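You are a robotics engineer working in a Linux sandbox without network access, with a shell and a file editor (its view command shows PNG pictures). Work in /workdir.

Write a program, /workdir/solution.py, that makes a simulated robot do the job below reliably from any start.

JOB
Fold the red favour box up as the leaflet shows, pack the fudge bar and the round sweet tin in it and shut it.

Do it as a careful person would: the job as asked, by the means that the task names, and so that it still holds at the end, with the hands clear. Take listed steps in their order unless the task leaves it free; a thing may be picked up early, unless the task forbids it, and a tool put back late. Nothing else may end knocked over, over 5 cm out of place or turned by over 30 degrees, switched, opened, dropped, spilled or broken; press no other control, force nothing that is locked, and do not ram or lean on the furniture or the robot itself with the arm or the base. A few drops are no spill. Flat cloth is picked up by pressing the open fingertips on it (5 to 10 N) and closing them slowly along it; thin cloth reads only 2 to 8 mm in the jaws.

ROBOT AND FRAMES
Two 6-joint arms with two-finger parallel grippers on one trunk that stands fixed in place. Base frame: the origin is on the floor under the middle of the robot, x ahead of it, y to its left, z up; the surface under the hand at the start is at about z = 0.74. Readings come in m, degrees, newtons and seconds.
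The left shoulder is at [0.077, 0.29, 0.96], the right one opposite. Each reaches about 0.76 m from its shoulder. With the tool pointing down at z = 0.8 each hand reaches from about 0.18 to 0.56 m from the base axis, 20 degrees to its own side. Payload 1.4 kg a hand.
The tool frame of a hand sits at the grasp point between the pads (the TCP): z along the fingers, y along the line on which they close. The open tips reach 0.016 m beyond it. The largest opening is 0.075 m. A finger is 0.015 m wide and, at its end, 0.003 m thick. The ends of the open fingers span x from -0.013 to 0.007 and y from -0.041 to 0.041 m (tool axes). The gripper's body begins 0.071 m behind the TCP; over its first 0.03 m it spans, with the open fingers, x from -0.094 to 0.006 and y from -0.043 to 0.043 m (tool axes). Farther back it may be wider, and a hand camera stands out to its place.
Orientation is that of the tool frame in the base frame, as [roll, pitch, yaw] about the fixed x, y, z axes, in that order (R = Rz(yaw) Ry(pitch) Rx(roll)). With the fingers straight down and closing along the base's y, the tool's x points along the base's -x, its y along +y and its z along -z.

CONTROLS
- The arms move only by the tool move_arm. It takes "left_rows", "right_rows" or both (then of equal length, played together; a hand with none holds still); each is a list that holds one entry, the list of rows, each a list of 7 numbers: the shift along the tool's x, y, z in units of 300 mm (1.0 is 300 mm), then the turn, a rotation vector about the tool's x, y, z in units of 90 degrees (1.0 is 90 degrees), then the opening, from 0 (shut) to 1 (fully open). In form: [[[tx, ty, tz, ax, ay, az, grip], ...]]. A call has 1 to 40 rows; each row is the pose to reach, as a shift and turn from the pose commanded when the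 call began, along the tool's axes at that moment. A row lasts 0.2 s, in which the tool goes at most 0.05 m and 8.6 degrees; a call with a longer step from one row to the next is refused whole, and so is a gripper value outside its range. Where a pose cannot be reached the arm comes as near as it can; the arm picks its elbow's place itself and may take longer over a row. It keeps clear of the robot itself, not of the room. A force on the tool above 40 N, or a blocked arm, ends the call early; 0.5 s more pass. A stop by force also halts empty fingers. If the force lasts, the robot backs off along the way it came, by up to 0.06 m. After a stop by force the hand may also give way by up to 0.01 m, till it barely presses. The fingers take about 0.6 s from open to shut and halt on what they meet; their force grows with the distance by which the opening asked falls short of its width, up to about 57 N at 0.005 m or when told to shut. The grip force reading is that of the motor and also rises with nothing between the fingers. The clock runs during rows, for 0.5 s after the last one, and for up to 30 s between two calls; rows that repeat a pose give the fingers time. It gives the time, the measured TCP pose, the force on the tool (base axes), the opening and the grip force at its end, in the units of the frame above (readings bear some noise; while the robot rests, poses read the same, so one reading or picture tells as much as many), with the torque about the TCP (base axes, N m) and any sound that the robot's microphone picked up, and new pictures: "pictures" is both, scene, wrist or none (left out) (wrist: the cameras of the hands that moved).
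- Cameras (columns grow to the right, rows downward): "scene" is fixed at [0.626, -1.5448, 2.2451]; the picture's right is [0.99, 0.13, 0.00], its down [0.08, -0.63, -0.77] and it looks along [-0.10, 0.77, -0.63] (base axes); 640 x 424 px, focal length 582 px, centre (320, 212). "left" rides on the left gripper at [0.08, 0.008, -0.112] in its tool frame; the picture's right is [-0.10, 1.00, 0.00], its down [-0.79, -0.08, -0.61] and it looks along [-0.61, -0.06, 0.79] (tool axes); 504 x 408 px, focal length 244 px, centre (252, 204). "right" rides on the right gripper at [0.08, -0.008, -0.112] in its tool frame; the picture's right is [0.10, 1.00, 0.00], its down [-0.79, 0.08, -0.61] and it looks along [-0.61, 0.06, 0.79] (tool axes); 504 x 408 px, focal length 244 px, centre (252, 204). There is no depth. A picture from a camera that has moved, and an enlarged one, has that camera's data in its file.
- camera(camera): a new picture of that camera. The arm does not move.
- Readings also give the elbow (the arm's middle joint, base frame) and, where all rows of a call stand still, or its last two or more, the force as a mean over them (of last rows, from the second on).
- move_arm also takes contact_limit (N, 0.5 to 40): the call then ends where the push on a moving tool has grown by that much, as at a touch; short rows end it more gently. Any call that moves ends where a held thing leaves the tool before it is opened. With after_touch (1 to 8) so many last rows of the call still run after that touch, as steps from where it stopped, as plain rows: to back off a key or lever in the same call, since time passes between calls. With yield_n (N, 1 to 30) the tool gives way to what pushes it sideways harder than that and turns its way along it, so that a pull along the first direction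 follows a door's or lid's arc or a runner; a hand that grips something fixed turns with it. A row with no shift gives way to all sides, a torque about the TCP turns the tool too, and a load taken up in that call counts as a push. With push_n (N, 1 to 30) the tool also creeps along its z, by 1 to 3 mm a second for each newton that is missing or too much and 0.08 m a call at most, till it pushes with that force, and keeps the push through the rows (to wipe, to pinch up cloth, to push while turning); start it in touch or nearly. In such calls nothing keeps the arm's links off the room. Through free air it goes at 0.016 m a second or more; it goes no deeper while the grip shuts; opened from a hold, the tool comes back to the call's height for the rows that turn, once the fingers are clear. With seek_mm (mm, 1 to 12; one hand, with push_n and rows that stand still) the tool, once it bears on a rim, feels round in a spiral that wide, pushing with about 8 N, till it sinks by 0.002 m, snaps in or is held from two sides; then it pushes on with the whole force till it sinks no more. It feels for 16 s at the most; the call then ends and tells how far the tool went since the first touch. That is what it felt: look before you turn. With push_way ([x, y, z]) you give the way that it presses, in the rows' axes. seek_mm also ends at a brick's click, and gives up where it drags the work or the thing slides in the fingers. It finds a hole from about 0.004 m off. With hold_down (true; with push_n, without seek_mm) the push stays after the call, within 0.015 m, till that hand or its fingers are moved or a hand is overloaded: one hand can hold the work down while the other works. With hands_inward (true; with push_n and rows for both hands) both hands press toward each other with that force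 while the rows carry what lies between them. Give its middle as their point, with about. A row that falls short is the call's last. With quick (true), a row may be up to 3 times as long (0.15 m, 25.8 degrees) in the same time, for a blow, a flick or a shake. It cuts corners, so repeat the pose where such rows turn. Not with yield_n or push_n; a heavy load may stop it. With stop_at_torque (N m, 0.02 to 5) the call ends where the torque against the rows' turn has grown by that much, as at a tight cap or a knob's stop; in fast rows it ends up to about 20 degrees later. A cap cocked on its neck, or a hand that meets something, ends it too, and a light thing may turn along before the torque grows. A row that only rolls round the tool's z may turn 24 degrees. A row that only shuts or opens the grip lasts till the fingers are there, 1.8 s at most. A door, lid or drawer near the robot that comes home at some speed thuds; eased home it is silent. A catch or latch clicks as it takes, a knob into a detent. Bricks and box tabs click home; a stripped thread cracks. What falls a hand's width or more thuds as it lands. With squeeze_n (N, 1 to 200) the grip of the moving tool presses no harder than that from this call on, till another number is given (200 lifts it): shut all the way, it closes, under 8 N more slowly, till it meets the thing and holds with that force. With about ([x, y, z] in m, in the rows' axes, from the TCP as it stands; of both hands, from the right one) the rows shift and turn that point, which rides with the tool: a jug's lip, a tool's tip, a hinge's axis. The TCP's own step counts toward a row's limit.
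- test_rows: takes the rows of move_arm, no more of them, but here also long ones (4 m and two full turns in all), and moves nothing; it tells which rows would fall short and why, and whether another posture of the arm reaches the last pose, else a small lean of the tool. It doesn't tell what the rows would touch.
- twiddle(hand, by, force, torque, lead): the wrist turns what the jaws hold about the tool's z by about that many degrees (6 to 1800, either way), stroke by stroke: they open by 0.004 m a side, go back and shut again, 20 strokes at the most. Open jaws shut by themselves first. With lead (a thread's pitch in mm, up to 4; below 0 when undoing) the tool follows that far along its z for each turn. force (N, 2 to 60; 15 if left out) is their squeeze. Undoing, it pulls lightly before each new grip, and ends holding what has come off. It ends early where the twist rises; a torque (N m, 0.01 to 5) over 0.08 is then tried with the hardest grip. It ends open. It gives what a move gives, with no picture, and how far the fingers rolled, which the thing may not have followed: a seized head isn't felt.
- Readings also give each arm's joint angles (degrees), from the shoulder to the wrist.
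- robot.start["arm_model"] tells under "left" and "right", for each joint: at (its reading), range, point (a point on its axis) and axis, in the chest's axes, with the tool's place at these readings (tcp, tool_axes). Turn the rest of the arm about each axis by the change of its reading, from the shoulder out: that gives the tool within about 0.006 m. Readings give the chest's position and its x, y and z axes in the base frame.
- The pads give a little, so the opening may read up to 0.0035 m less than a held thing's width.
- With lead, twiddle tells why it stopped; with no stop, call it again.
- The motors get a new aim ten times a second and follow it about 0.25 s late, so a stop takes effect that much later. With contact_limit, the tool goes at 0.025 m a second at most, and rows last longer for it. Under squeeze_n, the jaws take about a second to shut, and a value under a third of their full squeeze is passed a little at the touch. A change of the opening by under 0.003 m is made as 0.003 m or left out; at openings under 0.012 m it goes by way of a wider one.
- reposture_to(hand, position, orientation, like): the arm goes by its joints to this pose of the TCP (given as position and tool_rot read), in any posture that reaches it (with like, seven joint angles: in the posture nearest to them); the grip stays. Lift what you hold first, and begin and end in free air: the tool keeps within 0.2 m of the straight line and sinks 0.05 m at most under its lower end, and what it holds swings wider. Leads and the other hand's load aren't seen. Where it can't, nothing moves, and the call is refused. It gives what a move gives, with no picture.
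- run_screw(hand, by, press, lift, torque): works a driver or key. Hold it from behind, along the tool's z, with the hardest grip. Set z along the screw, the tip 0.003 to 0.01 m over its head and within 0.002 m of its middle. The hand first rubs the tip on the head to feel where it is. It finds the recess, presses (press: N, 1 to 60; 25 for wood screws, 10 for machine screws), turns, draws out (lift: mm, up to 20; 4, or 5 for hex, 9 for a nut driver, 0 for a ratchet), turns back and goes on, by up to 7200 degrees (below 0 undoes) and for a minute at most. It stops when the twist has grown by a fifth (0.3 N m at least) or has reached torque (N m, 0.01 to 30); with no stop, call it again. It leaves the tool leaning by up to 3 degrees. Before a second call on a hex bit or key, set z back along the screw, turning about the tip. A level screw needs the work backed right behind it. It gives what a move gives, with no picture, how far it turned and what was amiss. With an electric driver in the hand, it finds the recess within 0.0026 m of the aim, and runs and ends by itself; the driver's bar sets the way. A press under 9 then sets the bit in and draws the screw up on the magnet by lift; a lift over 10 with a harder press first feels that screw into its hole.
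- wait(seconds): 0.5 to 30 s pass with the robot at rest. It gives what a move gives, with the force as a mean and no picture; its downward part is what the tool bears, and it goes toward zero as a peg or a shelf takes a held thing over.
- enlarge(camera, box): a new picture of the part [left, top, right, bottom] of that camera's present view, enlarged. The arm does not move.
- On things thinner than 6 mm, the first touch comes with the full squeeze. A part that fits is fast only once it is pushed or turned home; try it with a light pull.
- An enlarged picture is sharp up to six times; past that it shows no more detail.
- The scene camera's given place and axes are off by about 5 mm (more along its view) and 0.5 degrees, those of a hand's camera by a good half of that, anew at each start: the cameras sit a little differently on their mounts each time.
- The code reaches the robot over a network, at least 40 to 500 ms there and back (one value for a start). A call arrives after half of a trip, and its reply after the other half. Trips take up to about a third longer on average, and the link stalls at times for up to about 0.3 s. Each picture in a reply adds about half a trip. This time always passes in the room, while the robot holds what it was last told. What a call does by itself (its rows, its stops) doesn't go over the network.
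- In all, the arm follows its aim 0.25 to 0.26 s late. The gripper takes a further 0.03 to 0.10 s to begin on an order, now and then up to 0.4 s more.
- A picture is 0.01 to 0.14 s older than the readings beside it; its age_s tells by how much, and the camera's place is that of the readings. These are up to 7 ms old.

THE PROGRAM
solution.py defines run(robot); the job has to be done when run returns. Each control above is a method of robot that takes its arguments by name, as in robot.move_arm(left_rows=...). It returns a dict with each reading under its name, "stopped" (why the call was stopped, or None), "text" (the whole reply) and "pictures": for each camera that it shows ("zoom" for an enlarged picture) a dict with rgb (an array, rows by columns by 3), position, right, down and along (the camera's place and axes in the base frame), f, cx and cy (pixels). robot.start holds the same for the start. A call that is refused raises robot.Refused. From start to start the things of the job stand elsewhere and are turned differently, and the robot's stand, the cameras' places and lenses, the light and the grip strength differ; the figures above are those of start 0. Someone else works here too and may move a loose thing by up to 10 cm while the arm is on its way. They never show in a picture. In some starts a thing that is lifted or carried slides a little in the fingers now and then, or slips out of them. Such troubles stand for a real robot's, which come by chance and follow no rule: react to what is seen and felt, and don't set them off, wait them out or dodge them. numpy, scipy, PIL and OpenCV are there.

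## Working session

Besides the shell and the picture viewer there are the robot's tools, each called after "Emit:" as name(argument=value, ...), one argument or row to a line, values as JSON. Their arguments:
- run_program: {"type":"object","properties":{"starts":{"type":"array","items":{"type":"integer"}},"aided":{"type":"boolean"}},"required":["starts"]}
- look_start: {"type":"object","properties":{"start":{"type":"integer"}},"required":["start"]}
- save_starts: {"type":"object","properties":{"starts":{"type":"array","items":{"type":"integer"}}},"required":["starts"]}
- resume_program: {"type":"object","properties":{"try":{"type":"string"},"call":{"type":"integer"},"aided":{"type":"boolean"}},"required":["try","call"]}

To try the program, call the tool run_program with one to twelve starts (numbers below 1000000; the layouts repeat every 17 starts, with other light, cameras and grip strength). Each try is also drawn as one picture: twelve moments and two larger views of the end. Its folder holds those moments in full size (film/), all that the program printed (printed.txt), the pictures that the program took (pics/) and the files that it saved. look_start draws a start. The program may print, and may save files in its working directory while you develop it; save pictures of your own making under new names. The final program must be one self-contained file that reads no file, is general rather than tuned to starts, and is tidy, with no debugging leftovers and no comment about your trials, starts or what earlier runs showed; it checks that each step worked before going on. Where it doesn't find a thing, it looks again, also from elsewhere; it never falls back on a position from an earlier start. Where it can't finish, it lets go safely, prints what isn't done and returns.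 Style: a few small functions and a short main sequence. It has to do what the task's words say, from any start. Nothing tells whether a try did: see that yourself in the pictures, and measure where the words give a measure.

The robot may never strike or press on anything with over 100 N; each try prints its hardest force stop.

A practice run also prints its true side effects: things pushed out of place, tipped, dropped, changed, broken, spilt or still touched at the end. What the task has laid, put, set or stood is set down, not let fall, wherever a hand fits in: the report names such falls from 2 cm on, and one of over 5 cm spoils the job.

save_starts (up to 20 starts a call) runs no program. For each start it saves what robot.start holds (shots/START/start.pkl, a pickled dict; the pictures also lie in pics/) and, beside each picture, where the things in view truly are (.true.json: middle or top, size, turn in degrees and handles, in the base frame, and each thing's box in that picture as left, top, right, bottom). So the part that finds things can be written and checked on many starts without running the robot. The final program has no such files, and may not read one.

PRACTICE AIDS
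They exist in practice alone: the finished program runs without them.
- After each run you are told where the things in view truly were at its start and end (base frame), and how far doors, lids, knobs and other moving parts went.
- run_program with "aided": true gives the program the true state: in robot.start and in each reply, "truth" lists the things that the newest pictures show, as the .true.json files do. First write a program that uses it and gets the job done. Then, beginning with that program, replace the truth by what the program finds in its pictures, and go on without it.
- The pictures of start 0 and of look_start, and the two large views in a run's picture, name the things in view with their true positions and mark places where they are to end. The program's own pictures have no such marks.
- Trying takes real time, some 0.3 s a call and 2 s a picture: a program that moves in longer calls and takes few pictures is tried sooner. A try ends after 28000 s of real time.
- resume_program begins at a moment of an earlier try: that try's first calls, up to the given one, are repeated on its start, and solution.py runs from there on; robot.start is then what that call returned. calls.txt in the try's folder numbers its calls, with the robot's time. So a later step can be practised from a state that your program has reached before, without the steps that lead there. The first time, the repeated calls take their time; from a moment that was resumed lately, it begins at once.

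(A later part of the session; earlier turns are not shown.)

View /workdir/pics/blank.png

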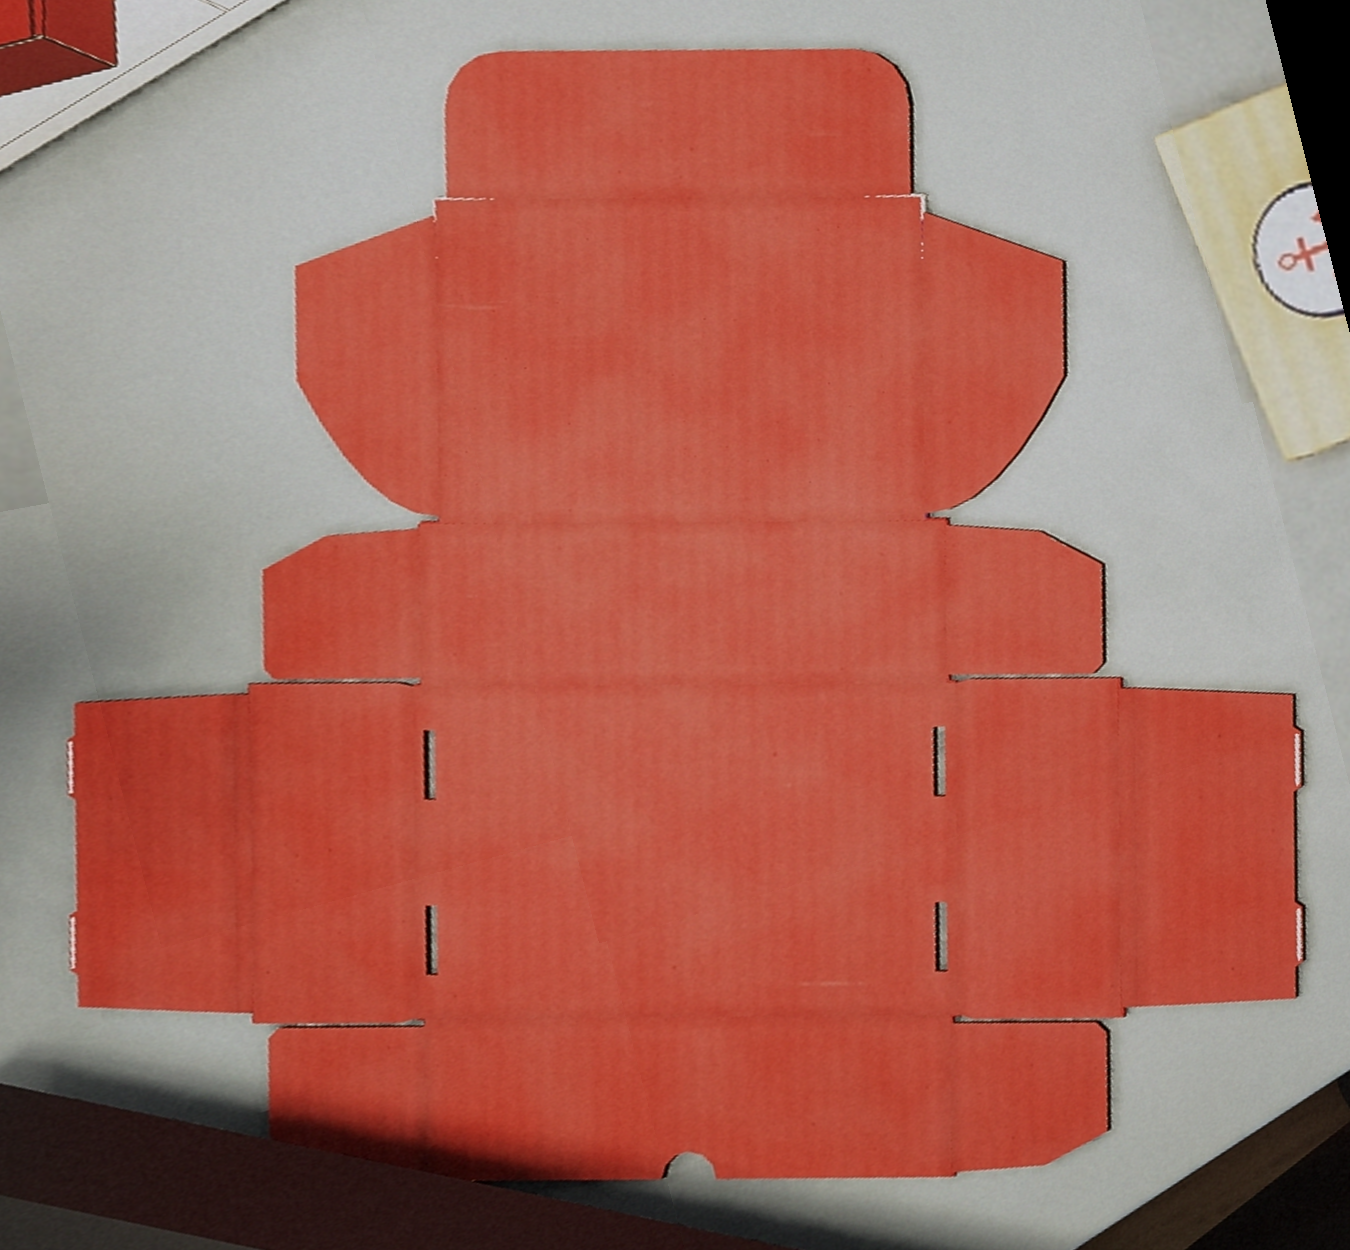

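```bash
cd /workdir
cd dev; sed -i "s/'its own'))/'its own','taken'))/" lib0.py; python3 - <<'E'
from util import *
im=np.array(Image.open('/workdir/pics/blank.png')).astype(float)
r=cv2.GaussianBlur(im[...,0]-im[...,1],(0,0),1)
m=(r>55).astype(np.uint8);m[:130,:200]=0
c=max(cv2.findContours(m,cv2.RETR_EXTERNAL,cv2.CHAIN_APPROX_NONE)[0],key=len)
a=np.radians(0.42);R=np.array([[np.cos(a),-np.sin(a)],[np.sin(a),np.cos(a)]])
p=cv2.approxPolyDP(c,1.5,True)[:,0].astype(float);p=((p-[685.6,850])*[0.4,-0.4])@R
print(' '.join(f'({x:.1f},{y:.1f})' for x,y in p))
E
```

```text
(243.0,59.8) (241.8,60.6) (175.8,63.5) (174.6,64.7) (174.3,67.5) (120.3,67.9) (108.7,66.8) (106.3,68.4) (107.1,69.6) (162.3,69.6) (164.7,70.8) (167.1,74.0) (167.0,113.2) (142.3,126.6) (107.1,129.2) (105.1,132.0) (101.1,132.1) (97.5,133.3) (98.3,134.5) (106.0,136.0) (114.0,139.6) (122.4,145.9) (135.7,160.6) (152.3,188.5) (152.3,234.1) (149.9,235.7) (118.4,247.1) (95.6,254.5) (95.7,259.7) (91.3,261.3) (92.1,263.7) (91.0,283.7) (91.5,297.3) (89.6,307.0) (84.9,313.8) (78.1,318.2) (70.5,319.9) (-71.9,320.1) (-79.5,318.6) (-86.3,314.6) (-92.4,306.3) (-94.1,296.7) (-93.1,261.5) (-97.9,260.3) (-98.4,254.7) (-152.5,235.5) (-154.5,233.1) (-154.1,188.7) (-149.7,180.7) (-136.3,159.8) (-125.2,147.3) (-116.4,140.5) (-108.0,136.4) (-100.5,135.1) (-98.1,133.5) (-99.3,132.3) (-104.1,132.4) (-107.3,129.2) (-142.9,126.7) (-163.8,116.0) (-168.2,112.8) (-168.1,74.4) (-164.5,70.0) (-106.5,70.0) (-105.7,68.4) (-108.6,66.8) (-113.3,67.6) (-170.1,68.0) (-174.2,67.3) (-174.6,64.9) (-175.8,63.7) (-243.0,60.6) (-244.2,59.0) (-244.3,48.2) (-246.3,45.8) (-245.1,44.2) (-244.8,28.6) (-246.1,24.2) (-243.7,21.0) (-243.6,-21.4) (-246.0,-24.6) (-244.8,-25.8) (-244.6,-42.6) (-245.8,-46.2) (-243.4,-48.6) (-243.5,-59.4) (-242.7,-60.6) (-174.7,-63.5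) (-173.1,-67.5) (-117.9,-68.3) (-111.1,-66.8) (-106.7,-66.8) (-105.1,-68.8) (-108.0,-70.0) (-161.2,-69.6) (-164.0,-70.4) (-167.2,-74.0) (-167.4,-100.4) (-166.2,-105.6) (-153.8,-106.9) (-145.4,-108.5) (-140.3,-110.6) (-137.5,-110.2) (-133.9,-112.2) (-123.9,-114.7) (-105.9,-116.4) (-86.7,-122.6) (-66.0,-125.9) (-61.6,-128.0) (-58.8,-128.0) (-54.4,-130.4) (-41.6,-131.3) (-11.6,-131.1) (-8.8,-125.5) (-4.3,-121.6) (-0.7,-120.4) (6.1,-122.0) (9.6,-125.7) (10.8,-130.1) (12.0,-131.3) (105.2,-131.2) (110.0,-128.8) (142.8,-126.7) (166.1,-114.4) (167.7,-112.4) (167.2,-73.6) (163.3,-70.0) (108.0,-70.0) (106.9,-69.2) (106.9,-68.0) (108.9,-66.8) (114.1,-68.0) (172.9,-68.1) (174.9,-67.3) (175.3,-64.9) (176.5,-63.7) (242.9,-60.6) (243.4,-49.0) (245.8,-46.2) (243.8,-43.8) (244.0,-25.8) (246.0,-24.6) (243.2,-21.4) (243.1,21.0) (245.9,24.2) (244.0,25.4) (243.7,43.4) (246.1,45.4) (243.3,48.2)
```

```bash
cd /workdir/dev; cat > cal.py <<'E'
from util import *
import builtins
os.chdir('/tmp');exec(open('/workdir/dev/lib0.py').read().replace('def print(','def pr2('))
from scipy.optimize import least_squares
from scipy.ndimage import map_coordinates
half=[(12,-131.3),(106,-131.3),(107,-129.2),(142.6,-126.7),(167.4,-113),(167.4,-74),(167.4,-68),(174.6,-68),(175,-63.7),(243.5,-60.6),(243.5,60.6),(175,63.7),(174.6,68),(167.4,68),(167.4,113),(142.6,126.7),(107,129.2),(107,136.2),(115,140),(124,146.6),(136,160.2),(153,188.6),(153,235),(97,254.6),(92.5,261),(92.5,298),(91,306.6),(85.6,314.2),(78.8,318.4),(71,320)]
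O=np.array(half+[(-x,y) for x,y in half[::-1]])/1000
P=[];N=[]
for a,b in zip(O,np.roll(O,-1,0)):
    L=np.linalg.norm(b-a);n=int(L/0.006)
    if L<0.0095: continue
    for i in range(n):
        p=a+(b-a)*(i+.5)/n
        if abs(p[0])>.24 and .02<abs(p[1])<.05 or (abs(p[0])<.012 and p[1]<0): continue
        P.append([*p,0.0028]);N.append([(b-a)[1]/L,-(b-a)[0]/L,0])
P=np.array(P);N=np.array(N)
def red(rgb):
    f=rgb.astype(np.float32);R,G,Bl=f[...,0],f[...,1],f[...,2]
    return (R-G-np.maximum(G-Bl,0))/(R+G+20)
def fit(pic,B):
    C=pose(pic['position'],np.stack([pic['right'],pic['down'],pic['along']],1));C[:3,:3]=Rot.from_matrix(C[:3,:3]).as_matrix()
    s=red(pic['rgb']);lin=pic['rgb'][...,0].astype(np.float32)-pic['rgb'][...,1]
    def pr(x,Q):
        M=inv(C@pose(x[:3],Rot.from_rotvec(x[3:]).as_matrix()))@B;X=Q@M[:3,:3].T+M[:3,3]
        return X[:,:2]/np.maximum(X[:,2:],.01)*pic['f']+[pic['cx']-.5,pic['cy']-.5]
    x=np.zeros(6)
    for w in [30,30,20,20,12,8,5,3,3]:
        u=pr(x,P);n=pr(x,P+np.cross(N,[0,0,1])*1e-3)-u;n=np.stack([n[:,1],-n[:,0]],1);n/=np.linalg.norm(n,axis=1,keepdims=True)
        n*=np.sign(((pr(x,P+N*1e-3)-u)*n).sum(1))[:,None]
        t=np.arange(-w-3,w+3.1,.5);U=u[:,None]+t[None,:,None]*n[:,None]
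        g=lambda im:map_coordinates(im,[U[...,1],U[...,0]],order=1,cval=np.nan)
        S=g(s);Gr=g(pic['rgb'][...,1].astype(np.float32));Li=g(lin)
        ok=(S[:,:-12]>.22)&(S[:,12:]<.1)&(Gr[:,12:]>1.3*Gr[:,:-12])
        D=np.where(ok,Li[:,5:-7]-Li[:,7:-5],0);D=np.nan_to_num(D);k=D.argmax(1);v=D.max(1)>8
        Wt=np.clip(D,0,None)**2*(abs(np.arange(D.shape[1])-k[:,None])<=3);tt=(Wt*t[6:-6]).sum(1)/(Wt.sum(1)+1e-9)
        tg=(u+tt[:,None]*n)[v]
        r=least_squares(lambda x:np.r_[((pr(x,P[v])-tg)*n[v]).sum(1),x[:3]*w*5,x[3:]*w],x,loss='cauchy',f_scale=w/6);x=r.x
    im=pic['rgb'].copy()
    for q,o in zip(pr(x,P),v): cv2.circle(im,tuple(np.clip(q,-9,999).round().astype(int)),1,(0,255,0) if o else (0,0,255),-1)
    sd=np.sqrt(np.diag(inv(r.jac.T@r.jac)))*.5
    return C,C@pose(x[:3],Rot.from_rotvec(x[3:]).as_matrix()),v.sum(),np.median(abs(r.fun)),sd,im
if __name__=='__main__':
    res={};ims=[]
    for s in (7,14,11):
        B,out=pickle.load(open(f'/workdir/runs/011_start{s}/cal.pkl','rb'))
        for i,o in enumerate(out):
            C,Ct,n,e,sd,im=fit(o['pic'],B);o['true']=Ct@inv(C)@o['meas'];o['sd']=sd;o['n']=n;o['e']=e;o['mount']=inv(o['meas'])@C;del o['pic']
            if s==7: print(o['h'][0],n,round(e,2),round(sd[:3].max()*1000,1),joints(o['h'],o['meas'])[:6].round().astype(int),diff(o['true'],o['meas']))
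            if i%7==3: ims.append(im)
        res[s]=out
    pickle.dump(res,open('/workdir/dev/calres.pkl','wb'));montage(ims,4,'/workdir/pics/z.png',.7)
    print(out[0]['mount'],out[-1]['mount'])
E
python3 cal.py
```

```text
l 145 0.07 0.4 [17 36 86 74 30 51] [ 0.9 -4.8 -0.4  0.7  2.1  1.3]
l 66 0.11 0.9 [ 9 35 95 58 12 19] [ 1.1 -3.9 -1.2  0.8  1.3  1.6]
l 119 0.08 0.9 [ 16  11 110  62   8 -12] [ 1.7 -3.7 -2.   0.5  1.3  1.8]
l 131 0.11 0.4 [ 19   9 111  63  27  83] [-1.2 -4.1 -2.4  0.1  1.9  1.5]
l 71 0.08 1.1 [-29  19 107  66 -14  66] [ 1.5  2.2 -0.4  1.2 -0.3  1.7]
l 91 0.11 0.7 [ 48  22 113  74  29 -43] [ 4.9 -4.2 -2.3 -0.2  2.3  0.9]
l 53 0.19 1.5 [-52   9 127  57 -34  28] [  31.5 -104.6  -48.5   30.2    2.2    2.8]
l 91 0.05 0.6 [ 31  35  94  66  19 -62] [ 3.6 -2.4 -2.7  0.4  1.9  1.4]
l 110 0.14 0.9 [  23   34   92   79   25 -109] [ 2.  -2.6 -3.2  0.9  2.2  0.9]
l 163 0.06 0.5 [ 26  -6 134  43  41  67] [-0.4 -6.4 -4.  -0.7  2.5  1.4]
l 77 0.07 0.7 [  6   7 157 -23  19 -82] [ 4.1 -0.7 -4.9 -0.7  2.   1.9]
l 47 0.11 2.3 [-38   5 126  40 -19  66] [ 2.6  4.7 -3.7  0.5  0.3  1.6]
l 69 0.11 0.6 [ 42   9 149  22  47 -96] [ 4.6 -3.4 -5.  -1.3  2.6  1.2]
l 99 0.13 0.6 [ 42   9 149  22  47 -96] [ 5.3 -2.9 -5.5 -1.3  2.7  1.1]
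r 98 0.11 0.6 [  77   61   45   71   41 -105] [  0.2 -11.9  -7.7   1.6  -1.5  -3.5]
r 98 0.14 0.7 [ 49  23 116   5  -4 103] [  8.2 -10.5  -8.3  -0.5   2.4  -4.5]
r 80 0.1 0.7 [ 46  40  89  45 -15 109] [  6.3 -10.7  -8.5  -2.7   1.   -4.7]
r 94 0.1 1.1 [45 48 52 77 -9 86] [ 5.4 -6.6 -7.1 -2.4  0.4 -4.9]
r 157 0.11 0.5 [ 37  51  57  70 -32  31] [ 4.5 -3.5 -5.3 -3.5  2.1 -4.4]
r 82 0.09 1.3 [ 44  51  66  34 -32  72] [ 4.8 -3.7 -8.9 -2.7  3.3 -4. ]
r 110 0.08 1.7 [ 80  54  51  58  34 -52] [ -0.4  -6.9 -10.6   1.1  -0.5  -3.9]
r 117 0.1 0.8 [ 60  43  78  28 -10  -1] [ 1.3 -5.2 -7.9 -1.8  1.7 -4.9]
r 131 0.12 0.5 [ 72  26 102  27  19 -95] [ -1.1 -12.4 -11.1   0.6   0.6  -4.3]
r 115 0.12 0.9 [ 69   8 131   0   6 -96] [ -0.9 -10.6 -10.7  -0.1   2.1  -4. ]
r 91 0.12 2.2 [ 68  31 103  14   9 -84] [ -1.8 -10.  -10.    0.    1.4  -4.2]
r 125 0.08 1.3 [ 58  22  82  61 -11 -98] [ -3.  -11.4  -7.7  -1.9   1.   -5. ]
r 132 0.05 0.9 [ 42  38  69  43 -18  13] [ 1.5 -3.  -3.3 -1.5  2.6 -4.8]
r 128 0.06 0.9 [ 42  38  69  43 -18  13] [ 2.  -3.3 -3.6 -1.4  2.6 -4.9]
[[-0.0977 -0.7876 -0.6084  0.0802]
 [ 0.9952 -0.0771 -0.06    0.0079]
 [ 0.0004 -0.6114  0.7913 -0.1122]
 [ 0.      0.      0.      1.    ]] [[ 0.098  -0.788  -0.6078  0.0797]
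 [ 0.9952  0.0776  0.0598 -0.0072]
 [ 0.0001 -0.6107  0.7919 -0.1126]
 [ 0.      0.      0.      1.    ]]
```

View /workdir/pics/z.png

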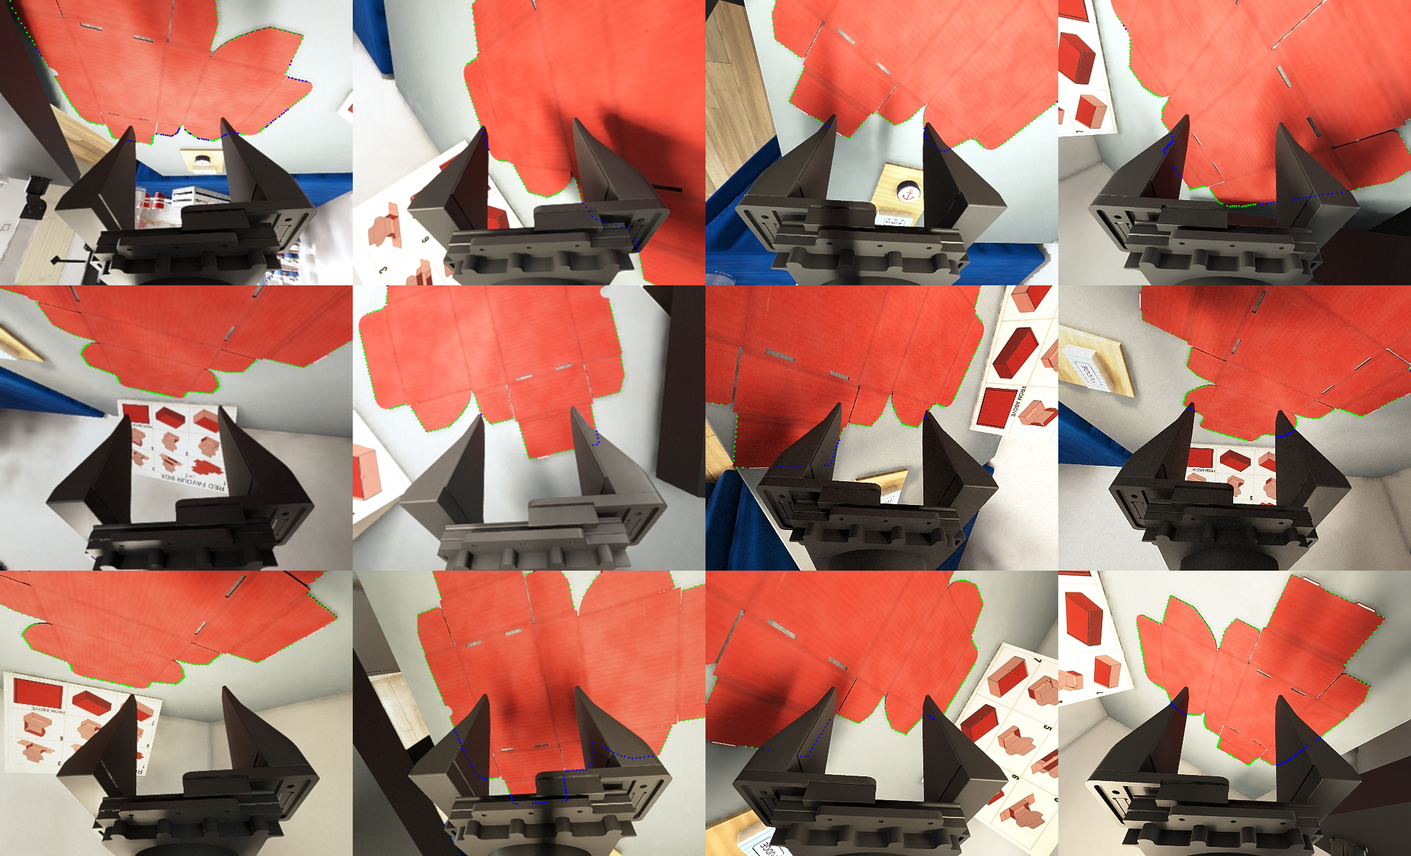

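```bash
cd /workdir/dev; cat > cal2.py <<'E'
from cal import *
def frames(h,q):
    T=pose([0.06,0.3 if h=='left' else -0.3,0.96],rot('z',q[0]));F=[(T,2)]
    T=T@pose([.02,0,0],rot('y',q[1]));F.append((T,1))
    T=T@pose([0,0,.264],rot('y',q[2]));F.append((T,1))
    T=T@pose([-.06,0,.245],rot('y',q[3]));F.append((T,1))
    T=T@pose([0,0,.074],rot('x',q[4]));F.append((T,0))
    T=T@pose([0,0,0],rot('z',q[5]));F.append((T,2))
    return F,T@pose([.044,0,.1663])
def jac(h,q):
    F,T=frames(h,q)
    return np.array([np.r_[np.cross(A[:3,k],T[:3,3]-A[:3,3]),A[:3,k]] for A,k in F]).T
def grav(h,q):
    F,T=frames(h,q)
    ms=[(0,0,[0,0,0]),(1,1.47,[0,0,.132]),(2,.98,[-.054,0,.122]),(3,.47,[.05,0,.06]),(4,.40,[0,0,0]),(5,.7,[0,0,.07])]
    return np.array([sum(np.cross((F[j][0]@[*c,1])[:3]-A[:3,3],[0,0,-9.81*m])@A[:3,k] for j,m,c in ms if j>=i) for i,(A,k) in enumerate(F)])
def sk(v): return np.array([[0,-v[2],v[1]],[v[2],0,-v[0]],[-v[1],v[0],0]])
if __name__=='__main__':
  np.set_printoptions(precision=2)
  res=pickle.load(open('/workdir/dev/calres.pkl','rb'))
  for use in ['j','t','jt','jtg','jtgb']:
    for s,out in res.items():
        A=[];y=[];Wt=[]
        for o in out:
            d=np.r_[o['true'][:3,3]-o['meas'][:3,3],Rot.from_matrix(o['true'][:3,:3]@o['meas'][:3,:3].T).as_rotvec()]
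            if abs(d[:3]).max()>.03 or o['sd'][:3].max()>.0016: continue
            h=o['h'];q=joints(h,o['meas']);J=jac(h,q);R=o['meas'][:3,:3];Z=np.zeros((3,3));g=grav(h,q);p=o['meas'][:3,3]
            Bs=np.block([[np.eye(3),-sk(p-[0.06,0.3 if h=='left' else -0.3,0.92])],[Z,np.eye(3)]])
            a=np.hstack([J*('j' in use),np.block([[R,Z],[Z,R]])*('t' in use),(J*g)[:,1:5]*('g' in use),Bs*('b' in use)])
            bx=np.block([[np.eye(3),-sk(p-[.33,.2,.74])],[Z,np.eye(3)]])[:,[0,1,5]]
            A.append(np.hstack([a*(h=='left'),a*(h=='right'),bx]));y.append(d)
        A=np.array(A);y=np.array(y);w=np.array([1e3]*3+[300]*3)
        pr=np.r_[[.05]*6,[.005]*3,[.05]*3,[.02]*4,[.005]*3,[.02]*3];pr=np.r_[pr,pr,.0004,.0004,.005]
        x=np.linalg.lstsq(np.vstack([(A*w[:,None]).reshape(-1,A.shape[2]),np.diag(1/pr)]),np.r_[(y*w).ravel(),0*pr],rcond=None)[0]
        e=y-A@x;print(use,s,len(y),e[:,:3].std(0)*1e3,np.degrees(e[:,3:].std(0)))
        if use=='jtg':
            for v in(x[:22],x[22:44]):print('    j',np.degrees(v[:6]),'t',v[6:9]*1e3,np.degrees(v[9:12]),'g',np.degrees(v[12:16]))
  for s in (7,14,11):
    for h in('left','right'):
        D=np.array([joints(h,o['cmd'])[:6]-joints(h,o['meas'])[:6] for o in res[s] if o['h']==h]);print(s,h,D.max(0),D.min(0))
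  for f in sorted(glob.glob('/workdir/runs/009*/dat.txt')):
    for l in list(open(f))[3:14]:
        n,h,c,m,F,M=json.loads(l);print(n,h[0],np.array(c),np.array(c)-m,-jac(h,m).T@np.r_[F,M])
E
python3 cal2.py
```

```text
j 7 24 [2.39 1.91 2.1 ] [0.2 0.2 0.2]
j 14 26 [2.   1.96 2.18] [0.21 0.18 0.19]
j 11 24 [2.03 1.71 1.69] [0.15 0.21 0.2 ]
t 7 24 [2.03 4.67 1.89] [1.14 0.55 0.27]
t 14 26 [3.09 5.86 4.35] [1.48 2.35 0.58]
t 11 24 [2.17 3.95 2.3 ] [0.8  0.5  0.36]
jt 7 24 [1.25 0.93 1.28] [0.14 0.2  0.16]
jt 14 26 [1.73 1.17 2.14] [0.16 0.19 0.17]
jt 11 24 [1.4  1.1  1.16] [0.16 0.18 0.18]
jtg 7 24 [1.04 0.83 1.19] [0.1  0.13 0.16]
    j [-0.47  1.06 -0.62  1.47 -0.87 -1.3 ] t [ 0.15 -1.27  4.41] [ 0.04 -0.07 -0.98] g [-0.07 -0.11  0.35 -0.49]
    j [-0.23 -0.34  0.5   0.41  1.35  2.53] t [-4.41  2.32  1.76] [ 0.25 -0.12  1.95] g [0.02 0.12 0.29 0.61]
jtg 14 26 [1.7  1.28 1.55] [0.19 0.23 0.15]
    j [-0.63 -3.03  4.52 -5.57 -0.62 -0.24] t [-0.87  1.51 -3.46] [-0.12 -0.21 -0.62] g [ 0.13 -0.11  0.56  0.25]
    j [-1.88  1.72 -2.09  2.1  -1.78 -1.61] t [ 1.83 -1.48 -4.77] [ 0.07 -0.01 -1.24] g [-0.02  0.22  0.27  1.28]
jtg 11 24 [1.05 1.12 0.83] [0.15 0.16 0.17]
    j [-0.38  1.3  -2.86  2.42 -0.95  0.8 ] t [-1.9  -0.07  4.38] [0.35 0.06 0.82] g [-0.06  0.27  0.39 -0.29]
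    j [-0.78 -0.34  0.58  0.41 -0.51  0.97] t [-2.83  2.27  3.35] [-0.02  0.22  0.4 ] g [0.06 0.02 0.35 1.09]
jtgb 7 24 [0.57 0.55 0.54] [0.08 0.07 0.09]
jtgb 14 26 [0.4  0.56 0.51] [0.12 0.11 0.11]
jtgb 11 24 [0.48 0.66 0.38] [0.11 0.1  0.13]
7 left [0.14 0.18 0.37 0.58 0.72 0.48] [-0.16 -0.51 -0.17 -0.84 -0.76 -0.82]
7 right [0.08 0.47 0.28 0.74 0.87 0.73] [-0.08 -0.31 -0.48 -0.55 -0.76 -0.72]
14 left [0.07 0.52 0.26 0.89 0.71 0.57] [-0.13 -0.42 -0.67 -0.65 -0.62 -0.63]
14 right [0.07 0.5  0.48 0.84 0.67 0.57] [-0.11 -0.44 -0.58 -1.   -0.55 -0.67]
11 left [0.12 0.24 0.38 0.52 0.71 0.72] [-0.19 -0.51 -0.3  -0.48 -0.72 -0.83]
11 right [0.06 0.49 0.5  0.83 0.71 0.58] [-0.09 -0.33 -0.47 -1.09 -0.8  -0.6 ]
9 l [-24.43  16.34 146.31  11.69  -3.86  55.76] [ 0.34 -0.44 -0.16 -0.11  0.26  0.12] [ 0.31  0.15  0.28  0.19 -0.17 -0.  ]
11 l [-23.61  17.09 145.14  12.07  -3.78  56.58] [ 0.37 -0.25 -0.21  0.08  0.32  0.64] [ 0.17 -0.33 -0.84 -0.46 -0.17  0.13]
12 l [-22.82  17.84 143.94  12.46  -3.7   57.36] [ 0.46  0.05 -0.41  0.06  0.37  0.62] [ 0.05  0.19 -0.39 -0.32  0.04  0.07]
13 l [-22.19  18.47 142.94  12.8   -3.64  57.99] [ 0.42 -0.   -0.44  0.15  0.38  0.69] [-0.24 -0.13 -0.54 -0.29  0.17  0.05]
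14 l [-21.58  19.09 141.91  13.15  -3.58  58.6 ] [ 0.26 -0.08 -0.54  0.43  0.42  0.52] [ 0.08 -0.06 -0.36 -0.19 -0.08  0.13]
15 l [-20.99  19.73 140.88  13.52  -3.52  59.19] [ 0.38 -0.21 -0.45 -0.39  0.27  0.66] [ 0.25  0.02 -0.66 -0.44 -0.11  0.11]
17 l [-20.97  18.47 140.6   15.05  -3.52  59.21] [ 0.42 -0.68 -0.46  0.11  0.27  0.61] [ 0.14 -0.46 -0.25  0.06 -0.19  0.05]
18 l [-20.91  17.31 140.21  16.61  -3.51  59.27] [ 0.37 -0.52 -0.34  0.19  0.25  0.55] [ 0.12 -0.26 -0.25 -0.03 -0.16  0.03]
20 l [-20.66  15.3  139.13  19.68  -3.48  59.52] [ 0.3  -0.56 -0.35  0.47  0.27  0.48] [ 0.34 -0.34 -0.15  0.1  -0.35  0.06]
21 l [-20.26  13.77 137.7   22.61  -3.44  59.92] [ 0.4  -0.45 -0.22  0.22  0.28  0.58] [ 0.43 -0.37 -0.36 -0.07 -0.3   0.04]
22 l [-19.42  12.48 135.05  26.5   -3.36  60.75] [ 0.32 -0.53 -0.17  0.36  0.33  0.49] [ 0.17 -0.21 -0.04  0.13 -0.16  0.05]
```

```bash
cd /workdir/dev
python3 - <<'E'
from cal2 import *
np.set_printoptions(precision=2)
R0=rot('xyz',[180,0,-166.0])
for p,d,F in [([0.3791,-0.0795,0.7623],[-0.9,0.5,2.3,0.3,0.3,0.6],[-.5,0,1.2]),([0.3767,-0.081,0.755],[-3.3,-1,10,.1,.9,.6],[-1.9,-1.4,16.6]),([0.3763,-0.0813,0.7542],[-3.7,-1.3,14.2,0,1.1,.5],[-.4,.3,26.3]),([0.3725,-0.0834,0.7487],[-7.5,-3.4,18.7,-.7,2.2,.5],[.3,.2,34.8])]:
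    d=np.array(d);m=joints('right',pose(p,Rot.from_rotvec(d[3:],degrees=True).as_matrix()@R0));c=joints('right',pose(p-d[:3]/1000,R0))
    print((c-m)[:6],-jac('right',m).T@np.r_[F,0,0,0],-jac('right',m).T@np.r_[F,0,0,0]/np.radians(c-m)[:6])
for l in open('/workdir/runs/009_start9/dat.txt'):
    n,h,c,m,F,M=json.loads(l)
    if n==5:print(np.array(c)-m,-jac(h,m).T@np.r_[F,M])
E
python3 - <<'E'
c=open('/workdir/dev/cal.py').read();c2=open('/workdir/dev/cal2.py').read()
s=c[c.index('from scipy.optimize'):c.index("if __name__")]+c2[c2.index('def frames'):c2.index('def grav')]
s+='''
KP=np.array([80,80,80,10,10,10.]);DEAD=np.array([.25,.4,.4,.5,.45,.55])
class Ctl:
    def __init__(s,b): s.b=b;s.off={h:np.zeros(6) for h in b.cmd};s.ff={h:np.zeros(6) for h in b.cmd};s.des={}
    def true(s,h): return frames(h,joints(h,s.b.meas(h))[:6]+s.off[h])[1]
    def calib(s,h,name):
        b=s.b;pic=dict(b.take(b.robot.camera(camera=h))['pictures'][h])
        if not hasattr(b.robot,'call'): return
        D=s.true(h)@inv(b.meas(h));pic['position']=(D@[*pic['position'],1])[:3]
        for k in('right','down','along'):pic[k]=D[:3,:3]@pic[k]
        C,Ct,n,e,sd,im=fit(pic,b.box());Image.fromarray(im).save(name+'.png')
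        T=Ct@inv(C)@s.true(h);print('calib',h,n,round(e,2),diff(T,s.true(h)))
        s.off[h]=(joints(h,T)-joints(h,b.meas(h)))[:6]
    def path(s,h,Ts,F=(0,0,0),grip=None,**kw):
        b=s.b;q0=s.des.get(h,joints(h,b.meas(h))[:6]);out=[]
        for T in Ts:
            q=joints(h,T)[:6]-s.off[h]
            s.ff[h]=np.clip(s.ff[h]+4*(q-q0),-DEAD,DEAD);q0=q
            out.append(frames(h,q+s.ff[h]+np.degrees(jac(h,q)[:3].T@F/KP))[1])
        s.des[h]=q0
        return b.path(h,out,grip=grip,**kw)
    def touch(s,h,T,pt):
        b=s.b;s.path(h,[pose([0,0,z])@T for z in(0.025,.018,.012)])
        C=b.cmd[h].copy();b.go(h,pose([0,0,-0.03])@C,contact_limit=4)
        C[2,3]=b.meas(h)[2,3];b.cmd[h]=C
        return s.true(h)[2,3]-T[2,3] if hasattr(b.robot,'call') else 0
    def show(s,h,pt,tag): s.b.show(h,f'{tag} tip {((inv(s.b.box())@s.true(h)@[*pt,1])[:3]*1000).round(1)}')
'''
open('/workdir/dev/lib1.py','w').write(s)
E
cat > e6.py <<'E'
def run(robot):
    b=Bot(robot);c=Ctl(b);B=b.box();L,R='left','right';tip=[0,0,.016]
    T=B@at([-0.07,-0.02,0.003],tool([0.2,-0.2,-1],[0,-1,0]),tip)
    T=B@at([-0.07,0.02,0.003],tool([0.0,0,-1],[-1,0,0]),tip)
    b.repose(L,pose([0,0,0.1])@T);c.calib(L,'z0');dz=c.touch(L,T,tip);c.show(L,tip,dz)
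    c.path(L,[pose([0,0,dz])@T]*3,F=[0,0,-18]);c.show(L,tip,'hold');B=b.box()
    Rr=tool([0,0.4,-1],[1,0,0])
    pt=[0,0.0375*(-1 if Rr[2,1]>0 else 1),0.016]
    P=lambda y,z,Rr=Rr:B@at([0.07,-y,z],Rr,pt)
    b.repose(R,P(0.14,0.06));c.calib(R,'z1');dz=c.touch(R,P(0.14,0),pt);c.show(R,pt,dz)
    for x in [0.136,0.132,0.128,0.124,0.12]:
        c.path(R,[P(x,dz)]);c.show(R,pt,x)
    tipzoom(b,R,'z2',pt)
    r=0.065;arc=lambda a:P(0.0665+(x-0.0665)*np.cos(np.radians(a)),dz+r*np.sin(np.radians(a)))
    for a in [5,10,20,30,45,60]:
        c.path(R,[arc(a-2.5),arc(a)]);c.show(R,pt,a)
        if a==10: tipzoom(b,R,'z3',pt)
    c.path(R,[P(0.14,0.06)]);c.show(R,pt,'off')
    c.path(R,[P(0.14,dz+.003)]);c.show(R,pt,'low')
    if b.T['front wall']['now']<5 and hasattr(robot,'call'): return
    R2=tool([0,1,-1],[1,0,0])
    for a in [60,90,120,140]:
        t=np.radians(np.linspace(5,a,8));r=0.045
        c.path(R,[P(0.14,dz+0.005,R2)]+[P(0.0665+r*np.cos(u),dz+r*np.sin(u),R2) for u in t]);c.show(R,pt,a)
        c.path(R,[P(0.0665+r*np.cos(u),dz+r*np.sin(u),R2) for u in t[::-1]]+[P(0.14,dz+0.005,R2)]);c.show(R,pt,'back')
    b.take(robot.wait(seconds=5));c.show(R,pt,'wait')
E
cat lib0.py lib1.py e6.py > ../solution.py; python3 dry.py 13
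```

```text
[-0.02  0.25  0.1  -0.44  0.41  0.58] [-0.11  0.36  0.05 -0.15  0.06 -0.01] [331.97  82.79  28.41  19.89   8.62  -0.58]
[ 0.04  1.22  0.17 -2.1   0.56  0.64] [ 0.03  5.57  1.86 -1.31  0.22  0.03] [ 43.67 262.66 616.12  35.75  22.69   3.09]
[ 0.06  1.66  0.39 -2.99  0.59  0.56] [-0.18  9.54  4.26 -1.25  0.48 -0.02] [-176.16  328.41  620.41   23.88   46.77   -2.3 ]
[ 0.02  1.96  0.76 -4.95  0.58  0.53] [ 0.   12.6   5.61 -1.7   0.53 -0.  ] [  6.9  368.62 424.88  19.63  52.51  -0.17]
[-0.    0.73  0.48 -0.32  0.19  0.31] [-0.02  6.28  2.04 -0.2   0.33 -0.1 ]
calls 33
```

```bash
cd /workdir/dev; sed -i 's/KP=np.array(\[80,80,80,10,10,10.\])/KP=np.array([400,400,400,22,15,15.])/' lib1.py; cat lib0.py lib1.py e6.py > ../solution.py
```

```text
(no output)
```

Emit:
run_program(
  starts=[13],
  aided=true,
)

```text
start 13: the program crashed; ended at 2 s after 2 calls; force stops 0; side effects: none; picture: runs/012_start13/film.png
truly, at the start (base frame, m): red favour box middle [0.354, 0.257, 0.741], turned -62.0 degrees; fudge bar middle [0.577, -0.054, 0.758], turned -26.0 degrees; red favour box inside top [0.358, 0.259, 0.743], turned -62.0 degrees; round sweet tin middle [0.629, 0.037, 0.759], turned -30.0 degrees; red favour box front wall middle [0.267, 0.211, 0.741], turned to 0.0 degrees (shut 90.0, open 0.0); red favour box left front ear middle [0.204, 0.33, 0.741], turned to -0.0 degrees (shut 90.0, open 0.0); red favour box left outer wall middle [0.288, 0.381, 0.741], turned to 0.0 degrees (shut 90.0, open 0.0); red favour box back wall middle [0.442, 0.304, 0.741], turned to -0.0 degrees (shut 90.0, open 0.0); red favour box right front ear middle [0.332, 0.092, 0.741], turned to -0.0 degrees (shut 90.0, open 0.0); red favour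 box right outer wall middle [0.421, 0.133, 0.741], turned to 0.0 degrees (shut 90.0, open 0.0); red favour box left wall top middle [0.271, 0.413, 0.741], turned to 0.0 degrees (shut 90.0, open 0.0); red favour box left back ear middle [0.377, 0.422, 0.741], turned to 0.0 degrees (shut 90.0, open 0.0); red favour box right wall top middle [0.438, 0.101, 0.741], turned to 0.0 degrees (shut 90.0, open 0.0); red favour box right back ear middle [0.504, 0.185, 0.741], turned to 0.0 degrees (shut 90.0, open 0.0); red favour box left inner wall middle [0.254, 0.444, 0.741], turned to 0.0 degrees (shut 90.0, open 0.0); red favour box right inner wall middle [0.455, 0.07, 0.741], turned to 0.0 degrees (shut 90.0, open 0.0)
truly, at the end (base frame, m): red favour box middle [0.354, 0.257, 0.741], turned -62.0 degrees; fudge bar middle [0.577, -0.054, 0.758], turned -26.0 degrees; red favour box inside top [0.358, 0.259, 0.743], turned -62.0 degrees; round sweet tin middle [0.629, 0.037, 0.759], turned -30.0 degrees; red favour box left outer wall middle [0.288, 0.381, 0.741], turned to 0.0 degrees (shut 90.0, open 0.0); red favour box left back ear middle [0.377, 0.422, 0.741], turned to 0.0 degrees (shut 90.0, open 0.0); red favour box left wall top middle [0.271, 0.413, 0.741], turned to 0.0 degrees (shut 90.0, open 0.0); red favour box back wall middle [0.442, 0.304, 0.741], turned to -0.0 degrees (shut 90.0, open 0.0); red favour box left front ear middle [0.204, 0.33, 0.741], turned to -0.0 degrees (shut 90.0, open 0.0); red favour box front wall middle [0.267, 0.211, 0.741], turned to 0.0 degrees (shut 90.0, open 0.0); red favour box left inner wall middle [0.254, 0.444, 0.741], turned to 0.0 degrees (shut 90.0, open 0.0); red favour box left lid wing middle [0.471,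 0.458, 0.741], turned to 0.0 degrees (shut 90.0, open 0.0); red favour box lid middle [0.527, 0.35, 0.741], turned to 0.0 degrees (shut 90.0, open 0.0); red favour box right outer wall middle [0.421, 0.133, 0.741], turned to 0.0 degrees (shut 90.0, open 0.0); red favour box right back ear middle [0.504, 0.185, 0.741], turned to 0.0 degrees (shut 90.0, open 0.0); red favour box right front ear middle [0.332, 0.092, 0.741], turned to -0.0 degrees (shut 90.0, open 0.0)
truly, parts that move: red favour box front wall turns from 90 (shut) to 0 (open) degrees: 0 at the start, 0 to 0 on the way, 0 at the end; red favour box left front ear turns from 90 (shut) to 0 (open) degrees: -0 at the start, -0 to -0 on the way, -0 at the end; red favour box left outer wall turns from 90 (shut) to 0 (open) degrees: 0 at the start, 0 to 0 on the way, 0 at the end; red favour box back wall turns from 90 (shut) to 0 (open) degrees: -0 at the start, -0 to -0 on the way, -0 at the end; red favour box right front ear turns from 90 (shut) to 0 (open) degrees: -0 at the start, -0 to -0 on the way, -0 at the end; red favour box right outer wall turns from 90 (shut) to 0 (open) degrees: 0 at the start, 0 to 0 on the way, 0 at the end; red favour box left wall top turns from 90 (shut) to 0 (open) degrees: 0 at the start, 0 to 0 on the way, 0 at the end; red favour box left back ear turns from 90 (shut) to 0 (open) degrees: 0 at the start, 0 to 0 on the way, 0 at the end
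Traceback (most recent call last):
  File "solution.py", line 173, in run
    b.repose(L,pose([0,0,0.1])@T);c.calib(L,'z0');dz=c.touch(L,T,tip);c.show(L,tip,dz)
                                  ~~~~~~~^^^^^^^^
  File "solution.py", line 152, in calib
    C,Ct,n,e,sd,im=fit(pic,b.box());Image.fromarray(im).save(name+'.png')
                   ~~~^^^^^^^^^^^^^
  File "solution.py", line 128, in fit
    for q,o in zip(pr(x,P),v): cv2.circle(im,tuple(np.clip(q,-9,999).round().astype(int)),1,(0,255,0) if o else (0,0,255),-1)
                               ^^^
NameError: name 'cv2' is not defined
```

```bash
cd /workdir; dev/last.sh 4 0.7
```

```text
/workdir/runs/012_start13
```

```bash
cd /workdir/dev; python3 - <<'E'
s=open('lib1.py').read()
s='import cv2\n'+s
s=s.replace("""    for w in [30,30,20,20,12,8,5,3,3]:""","""    sm=cv2.GaussianBlur(np.where(s>.2,1,np.where(pic['rgb'][...,1]>115,-1,0)).astype(np.float32),(0,0),3)
    def score(x):
        u=pr(x,np.r_[P-N*.004,P+N*.004]);v=map_coordinates(sm,[u[:,1],u[:,0]],order=0);return v[:len(P)].sum()-v[len(P):].sum()
    rng=np.random.default_rng(0)
    for k in (1,.5,.25): x=max([x]+list(x+k*rng.normal(size=(300,6))*[.006,.006,.006,.03,.03,.03]),key=score)
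    for w in [12,8,5,3,3]:""")
open('lib1.py','w').write(s)
E
cat lib0.py lib1.py e6.py > ../solution.py; cd /tmp; python3 - <<'E'
exec(open('/workdir/solution.py').read());import pickle
B,out=pickle.load(open('/workdir/runs/011_start7/cal.pkl','rb'))
for o in out[5:8]:
    C,Ct,n,e,sd,im=fit(o['pic'],B);builtins.print(n,e,diff(Ct,C))
E
```

```text
91 0.10950262714124996 [10.2 -3.9 -2.1 -0.2  2.3  0.9]
35 0.7301483057243239 [38.2 36.2  4.9 -3.2  3.7  7.7]
91 0.053261313628955524 [ 8.7 -3.2 -3.1  0.4  1.9  1.4]
```

Emit:
run_program(
  starts=[13],
  aided=true,
)

```text
start 13: the program ran to its end; ended at 29 s after 24 calls; force stops 0; side effects: favour is still touched; picture: runs/013_start13/film.png
truly, at the start (base frame, m): red favour box middle [0.354, 0.257, 0.741], turned -62.0 degrees; fudge bar middle [0.577, -0.054, 0.758], turned -26.0 degrees; red favour box inside top [0.358, 0.259, 0.743], turned -62.0 degrees; round sweet tin middle [0.629, 0.037, 0.759], turned -30.0 degrees; red favour box front wall middle [0.267, 0.211, 0.741], turned to 0.0 degrees (shut 90.0, open 0.0); red favour box left front ear middle [0.204, 0.33, 0.741], turned to -0.0 degrees (shut 90.0, open 0.0); red favour box left outer wall middle [0.288, 0.381, 0.741], turned to 0.0 degrees (shut 90.0, open 0.0); red favour box back wall middle [0.442, 0.304, 0.741], turned to -0.0 degrees (shut 90.0, open 0.0); red favour box right front ear middle [0.332, 0.092, 0.741], turned to -0.0 degrees (shut 90.0, open 0.0); red favour box right outer wall middle [0.421, 0.133, 0.741], turned to 0.0 degrees (shut 90.0, open 0.0); red favour box left wall top middle [0.271, 0.413, 0.741], turned to 0.0 degrees (shut 90.0, open 0.0); red favour box left back ear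 middle [0.377, 0.422, 0.741], turned to 0.0 degrees (shut 90.0, open 0.0); red favour box right wall top middle [0.438, 0.101, 0.741], turned to 0.0 degrees (shut 90.0, open 0.0); red favour box right back ear middle [0.504, 0.185, 0.741], turned to 0.0 degrees (shut 90.0, open 0.0); red favour box left inner wall middle [0.254, 0.444, 0.741], turned to 0.0 degrees (shut 90.0, open 0.0); red favour box right inner wall middle [0.455, 0.07, 0.741], turned to 0.0 degrees (shut 90.0, open 0.0)
truly, at the end (base frame, m): red favour box middle [0.36, 0.26, 0.741], turned -59.0 degrees; fudge bar middle [0.577, -0.054, 0.758], turned -26.0 degrees; red favour box inside top [0.364, 0.262, 0.743], turned -59.0 degrees; round sweet tin middle [0.629, 0.037, 0.759], turned -30.0 degrees; red favour box front wall middle [0.276, 0.208, 0.742], turned to 0.0 degrees (shut 90.0, open 0.0); red favour box left outer wall middle [0.287, 0.38, 0.742], turned to 0.0 degrees (shut 90.0, open 0.0); red favour box right front ear middle [0.347, 0.094, 0.742], turned to 0.0 degrees (shut 90.0, open 0.0); red favour box left back ear middle [0.374, 0.426, 0.742], turned to 0.0 degrees (shut 90.0, open 0.0); red favour box back wall middle [0.445, 0.311, 0.741], turned to 0.0 degrees (shut 90.0, open 0.0); red favour box left front ear middle [0.207, 0.324, 0.742], turned to 0.0 degrees (shut 90.0, open 0.0); red favour box left inner wall middle [0.25, 0.441, 0.742], turned to -0.0 degrees (shut 90.0, open 0.0); red favour box right outer wall middle [0.434, 0.139, 0.741], turned to 0.0 degrees (shut 90.0, open 0.0); red favour box right wall top middle [0.452, 0.109, 0.741], turned to -0.0 degrees (shut 90.0, open 0.0); red favour box left lid wing middle [0.466, 0.466, 0.742], turned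 to 0.0 degrees (shut 90.0, open 0.0); red favour box lid middle [0.528, 0.362, 0.741], turned to -0.0 degrees (shut 90.0, open 0.0); red favour box right inner wall middle [0.471, 0.079, 0.741], turned to -0.0 degrees (shut 90.0, open 0.0)
truly, parts that move: red favour box front wall turns from 90 (shut) to 0 (open) degrees: 0 at the start, 0 to 0 on the way, 0 at the end; red favour box left front ear turns from 90 (shut) to 0 (open) degrees: -0 at the start, -0 to -0 on the way, 0 at the end; red favour box left outer wall turns from 90 (shut) to 0 (open) degrees: 0 at the start, 0 to 0 on the way, 0 at the end; red favour box back wall turns from 90 (shut) to 0 (open) degrees: -0 at the start, -0 to -0 on the way, 0 at the end; red favour box right front ear turns from 90 (shut) to 0 (open) degrees: -0 at the start, -0 to -0 on the way, 0 at the end; red favour box right outer wall turns from 90 (shut) to 0 (open) degrees: 0 at the start, 0 to 0 on the way, 0 at the end; red favour box left wall top turns from 90 (shut) to 0 (open) degrees: 0 at the start, 0 to 0 on the way, -0 at the end; red favour box left back ear turns from 90 (shut) to 0 (open) degrees: 0 at the start, 0 to 0 on the way, 0 at the end
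```

```bash
cd /workdir; dev/last.sh 4 0.7
```

```text
/workdir/runs/013_start13
calib left 91 0.09 [-2.2 -1.3 -1.3 -0.4  0.8  2.9]
4 -0.0016063843276367118 tip [-72.1  15.7   1.4] l m-c -1 -3 0 F 1 0 3 [354 257 1 -62 0] 
5 hold tip [-71.4  14.3  -0.3] l m-c -6 2 7 F 1 -2 18 [354 257 1 -62 0] 
calib right 78 0.08 [  5.1 -10.5  -4.8  -3.4  -0.7   2.4]
9 0.003484354115555588 tip [  73.7 -141.6    3.3] r m-c 3 0 0 F 2 -2 0 [354 257 1 -62 0] 
10 0.136 tip [  73.2 -134.9    2.8] r m-c 3 -3 0 F 3 -4 1 [354 257 1 -62 0] 
11 0.132 tip [  69.6 -135.7    3. ] r m-c 1 -1 1 F 0 -2 4 [356 257 1 -61 0] 
12 0.128 tip [  69.3 -135.1    2.9] r m-c 1 -3 1 F 3 -5 3 [357 257 2 -61 0] 
13 0.124 tip [  68.  -135.5    2.6] r m-c 2 -5 0 F 2 -7 4 [358 258 1 -60 0] 
14 0.12 tip [  66.2 -135.2    2.6] r m-c 2 -5 0 F 4 -5 2 [360 259 1 -59 0] 
16 5 tip [  64.9 -131.     9.8] r m-c 2 -3 -4 F -4 3 0 [360 260 1 -59 0] 
17 10 tip [  63.  -128.3   14.3] r m-c 0 -1 -5 F 0 0 -2 [360 260 1 -59 0] 
19 20 tip [  62.5 -124.8   25.3] r m-c -1 0 -5 F 0 1 -2 [360 260 1 -59 0] 
20 30 tip [  62.8 -120.9   35. ] r m-c -1 0 -6 F 0 -1 -2 [360 260 1 -59 0] 
21 45 tip [  62.9 -112.2   48.4] r m-c -2 2 1 F 4 -4 1 [360 260 1 -59 0] 
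22 60 tip [  63.9 -101.6   59.2] r m-c -2 2 2 F 4 -5 1 [360 260 1 -59 0] 
23 off tip [  62.1 -154.    57.6] r m-c 1 -3 -5 F -4 3 0 [360 260 1 -59 0] 
24 low tip [  65.5 -158.3    3.5] r m-c 3 -5 1 F 0 -1 2 [360 260 1 -59 0] 
```

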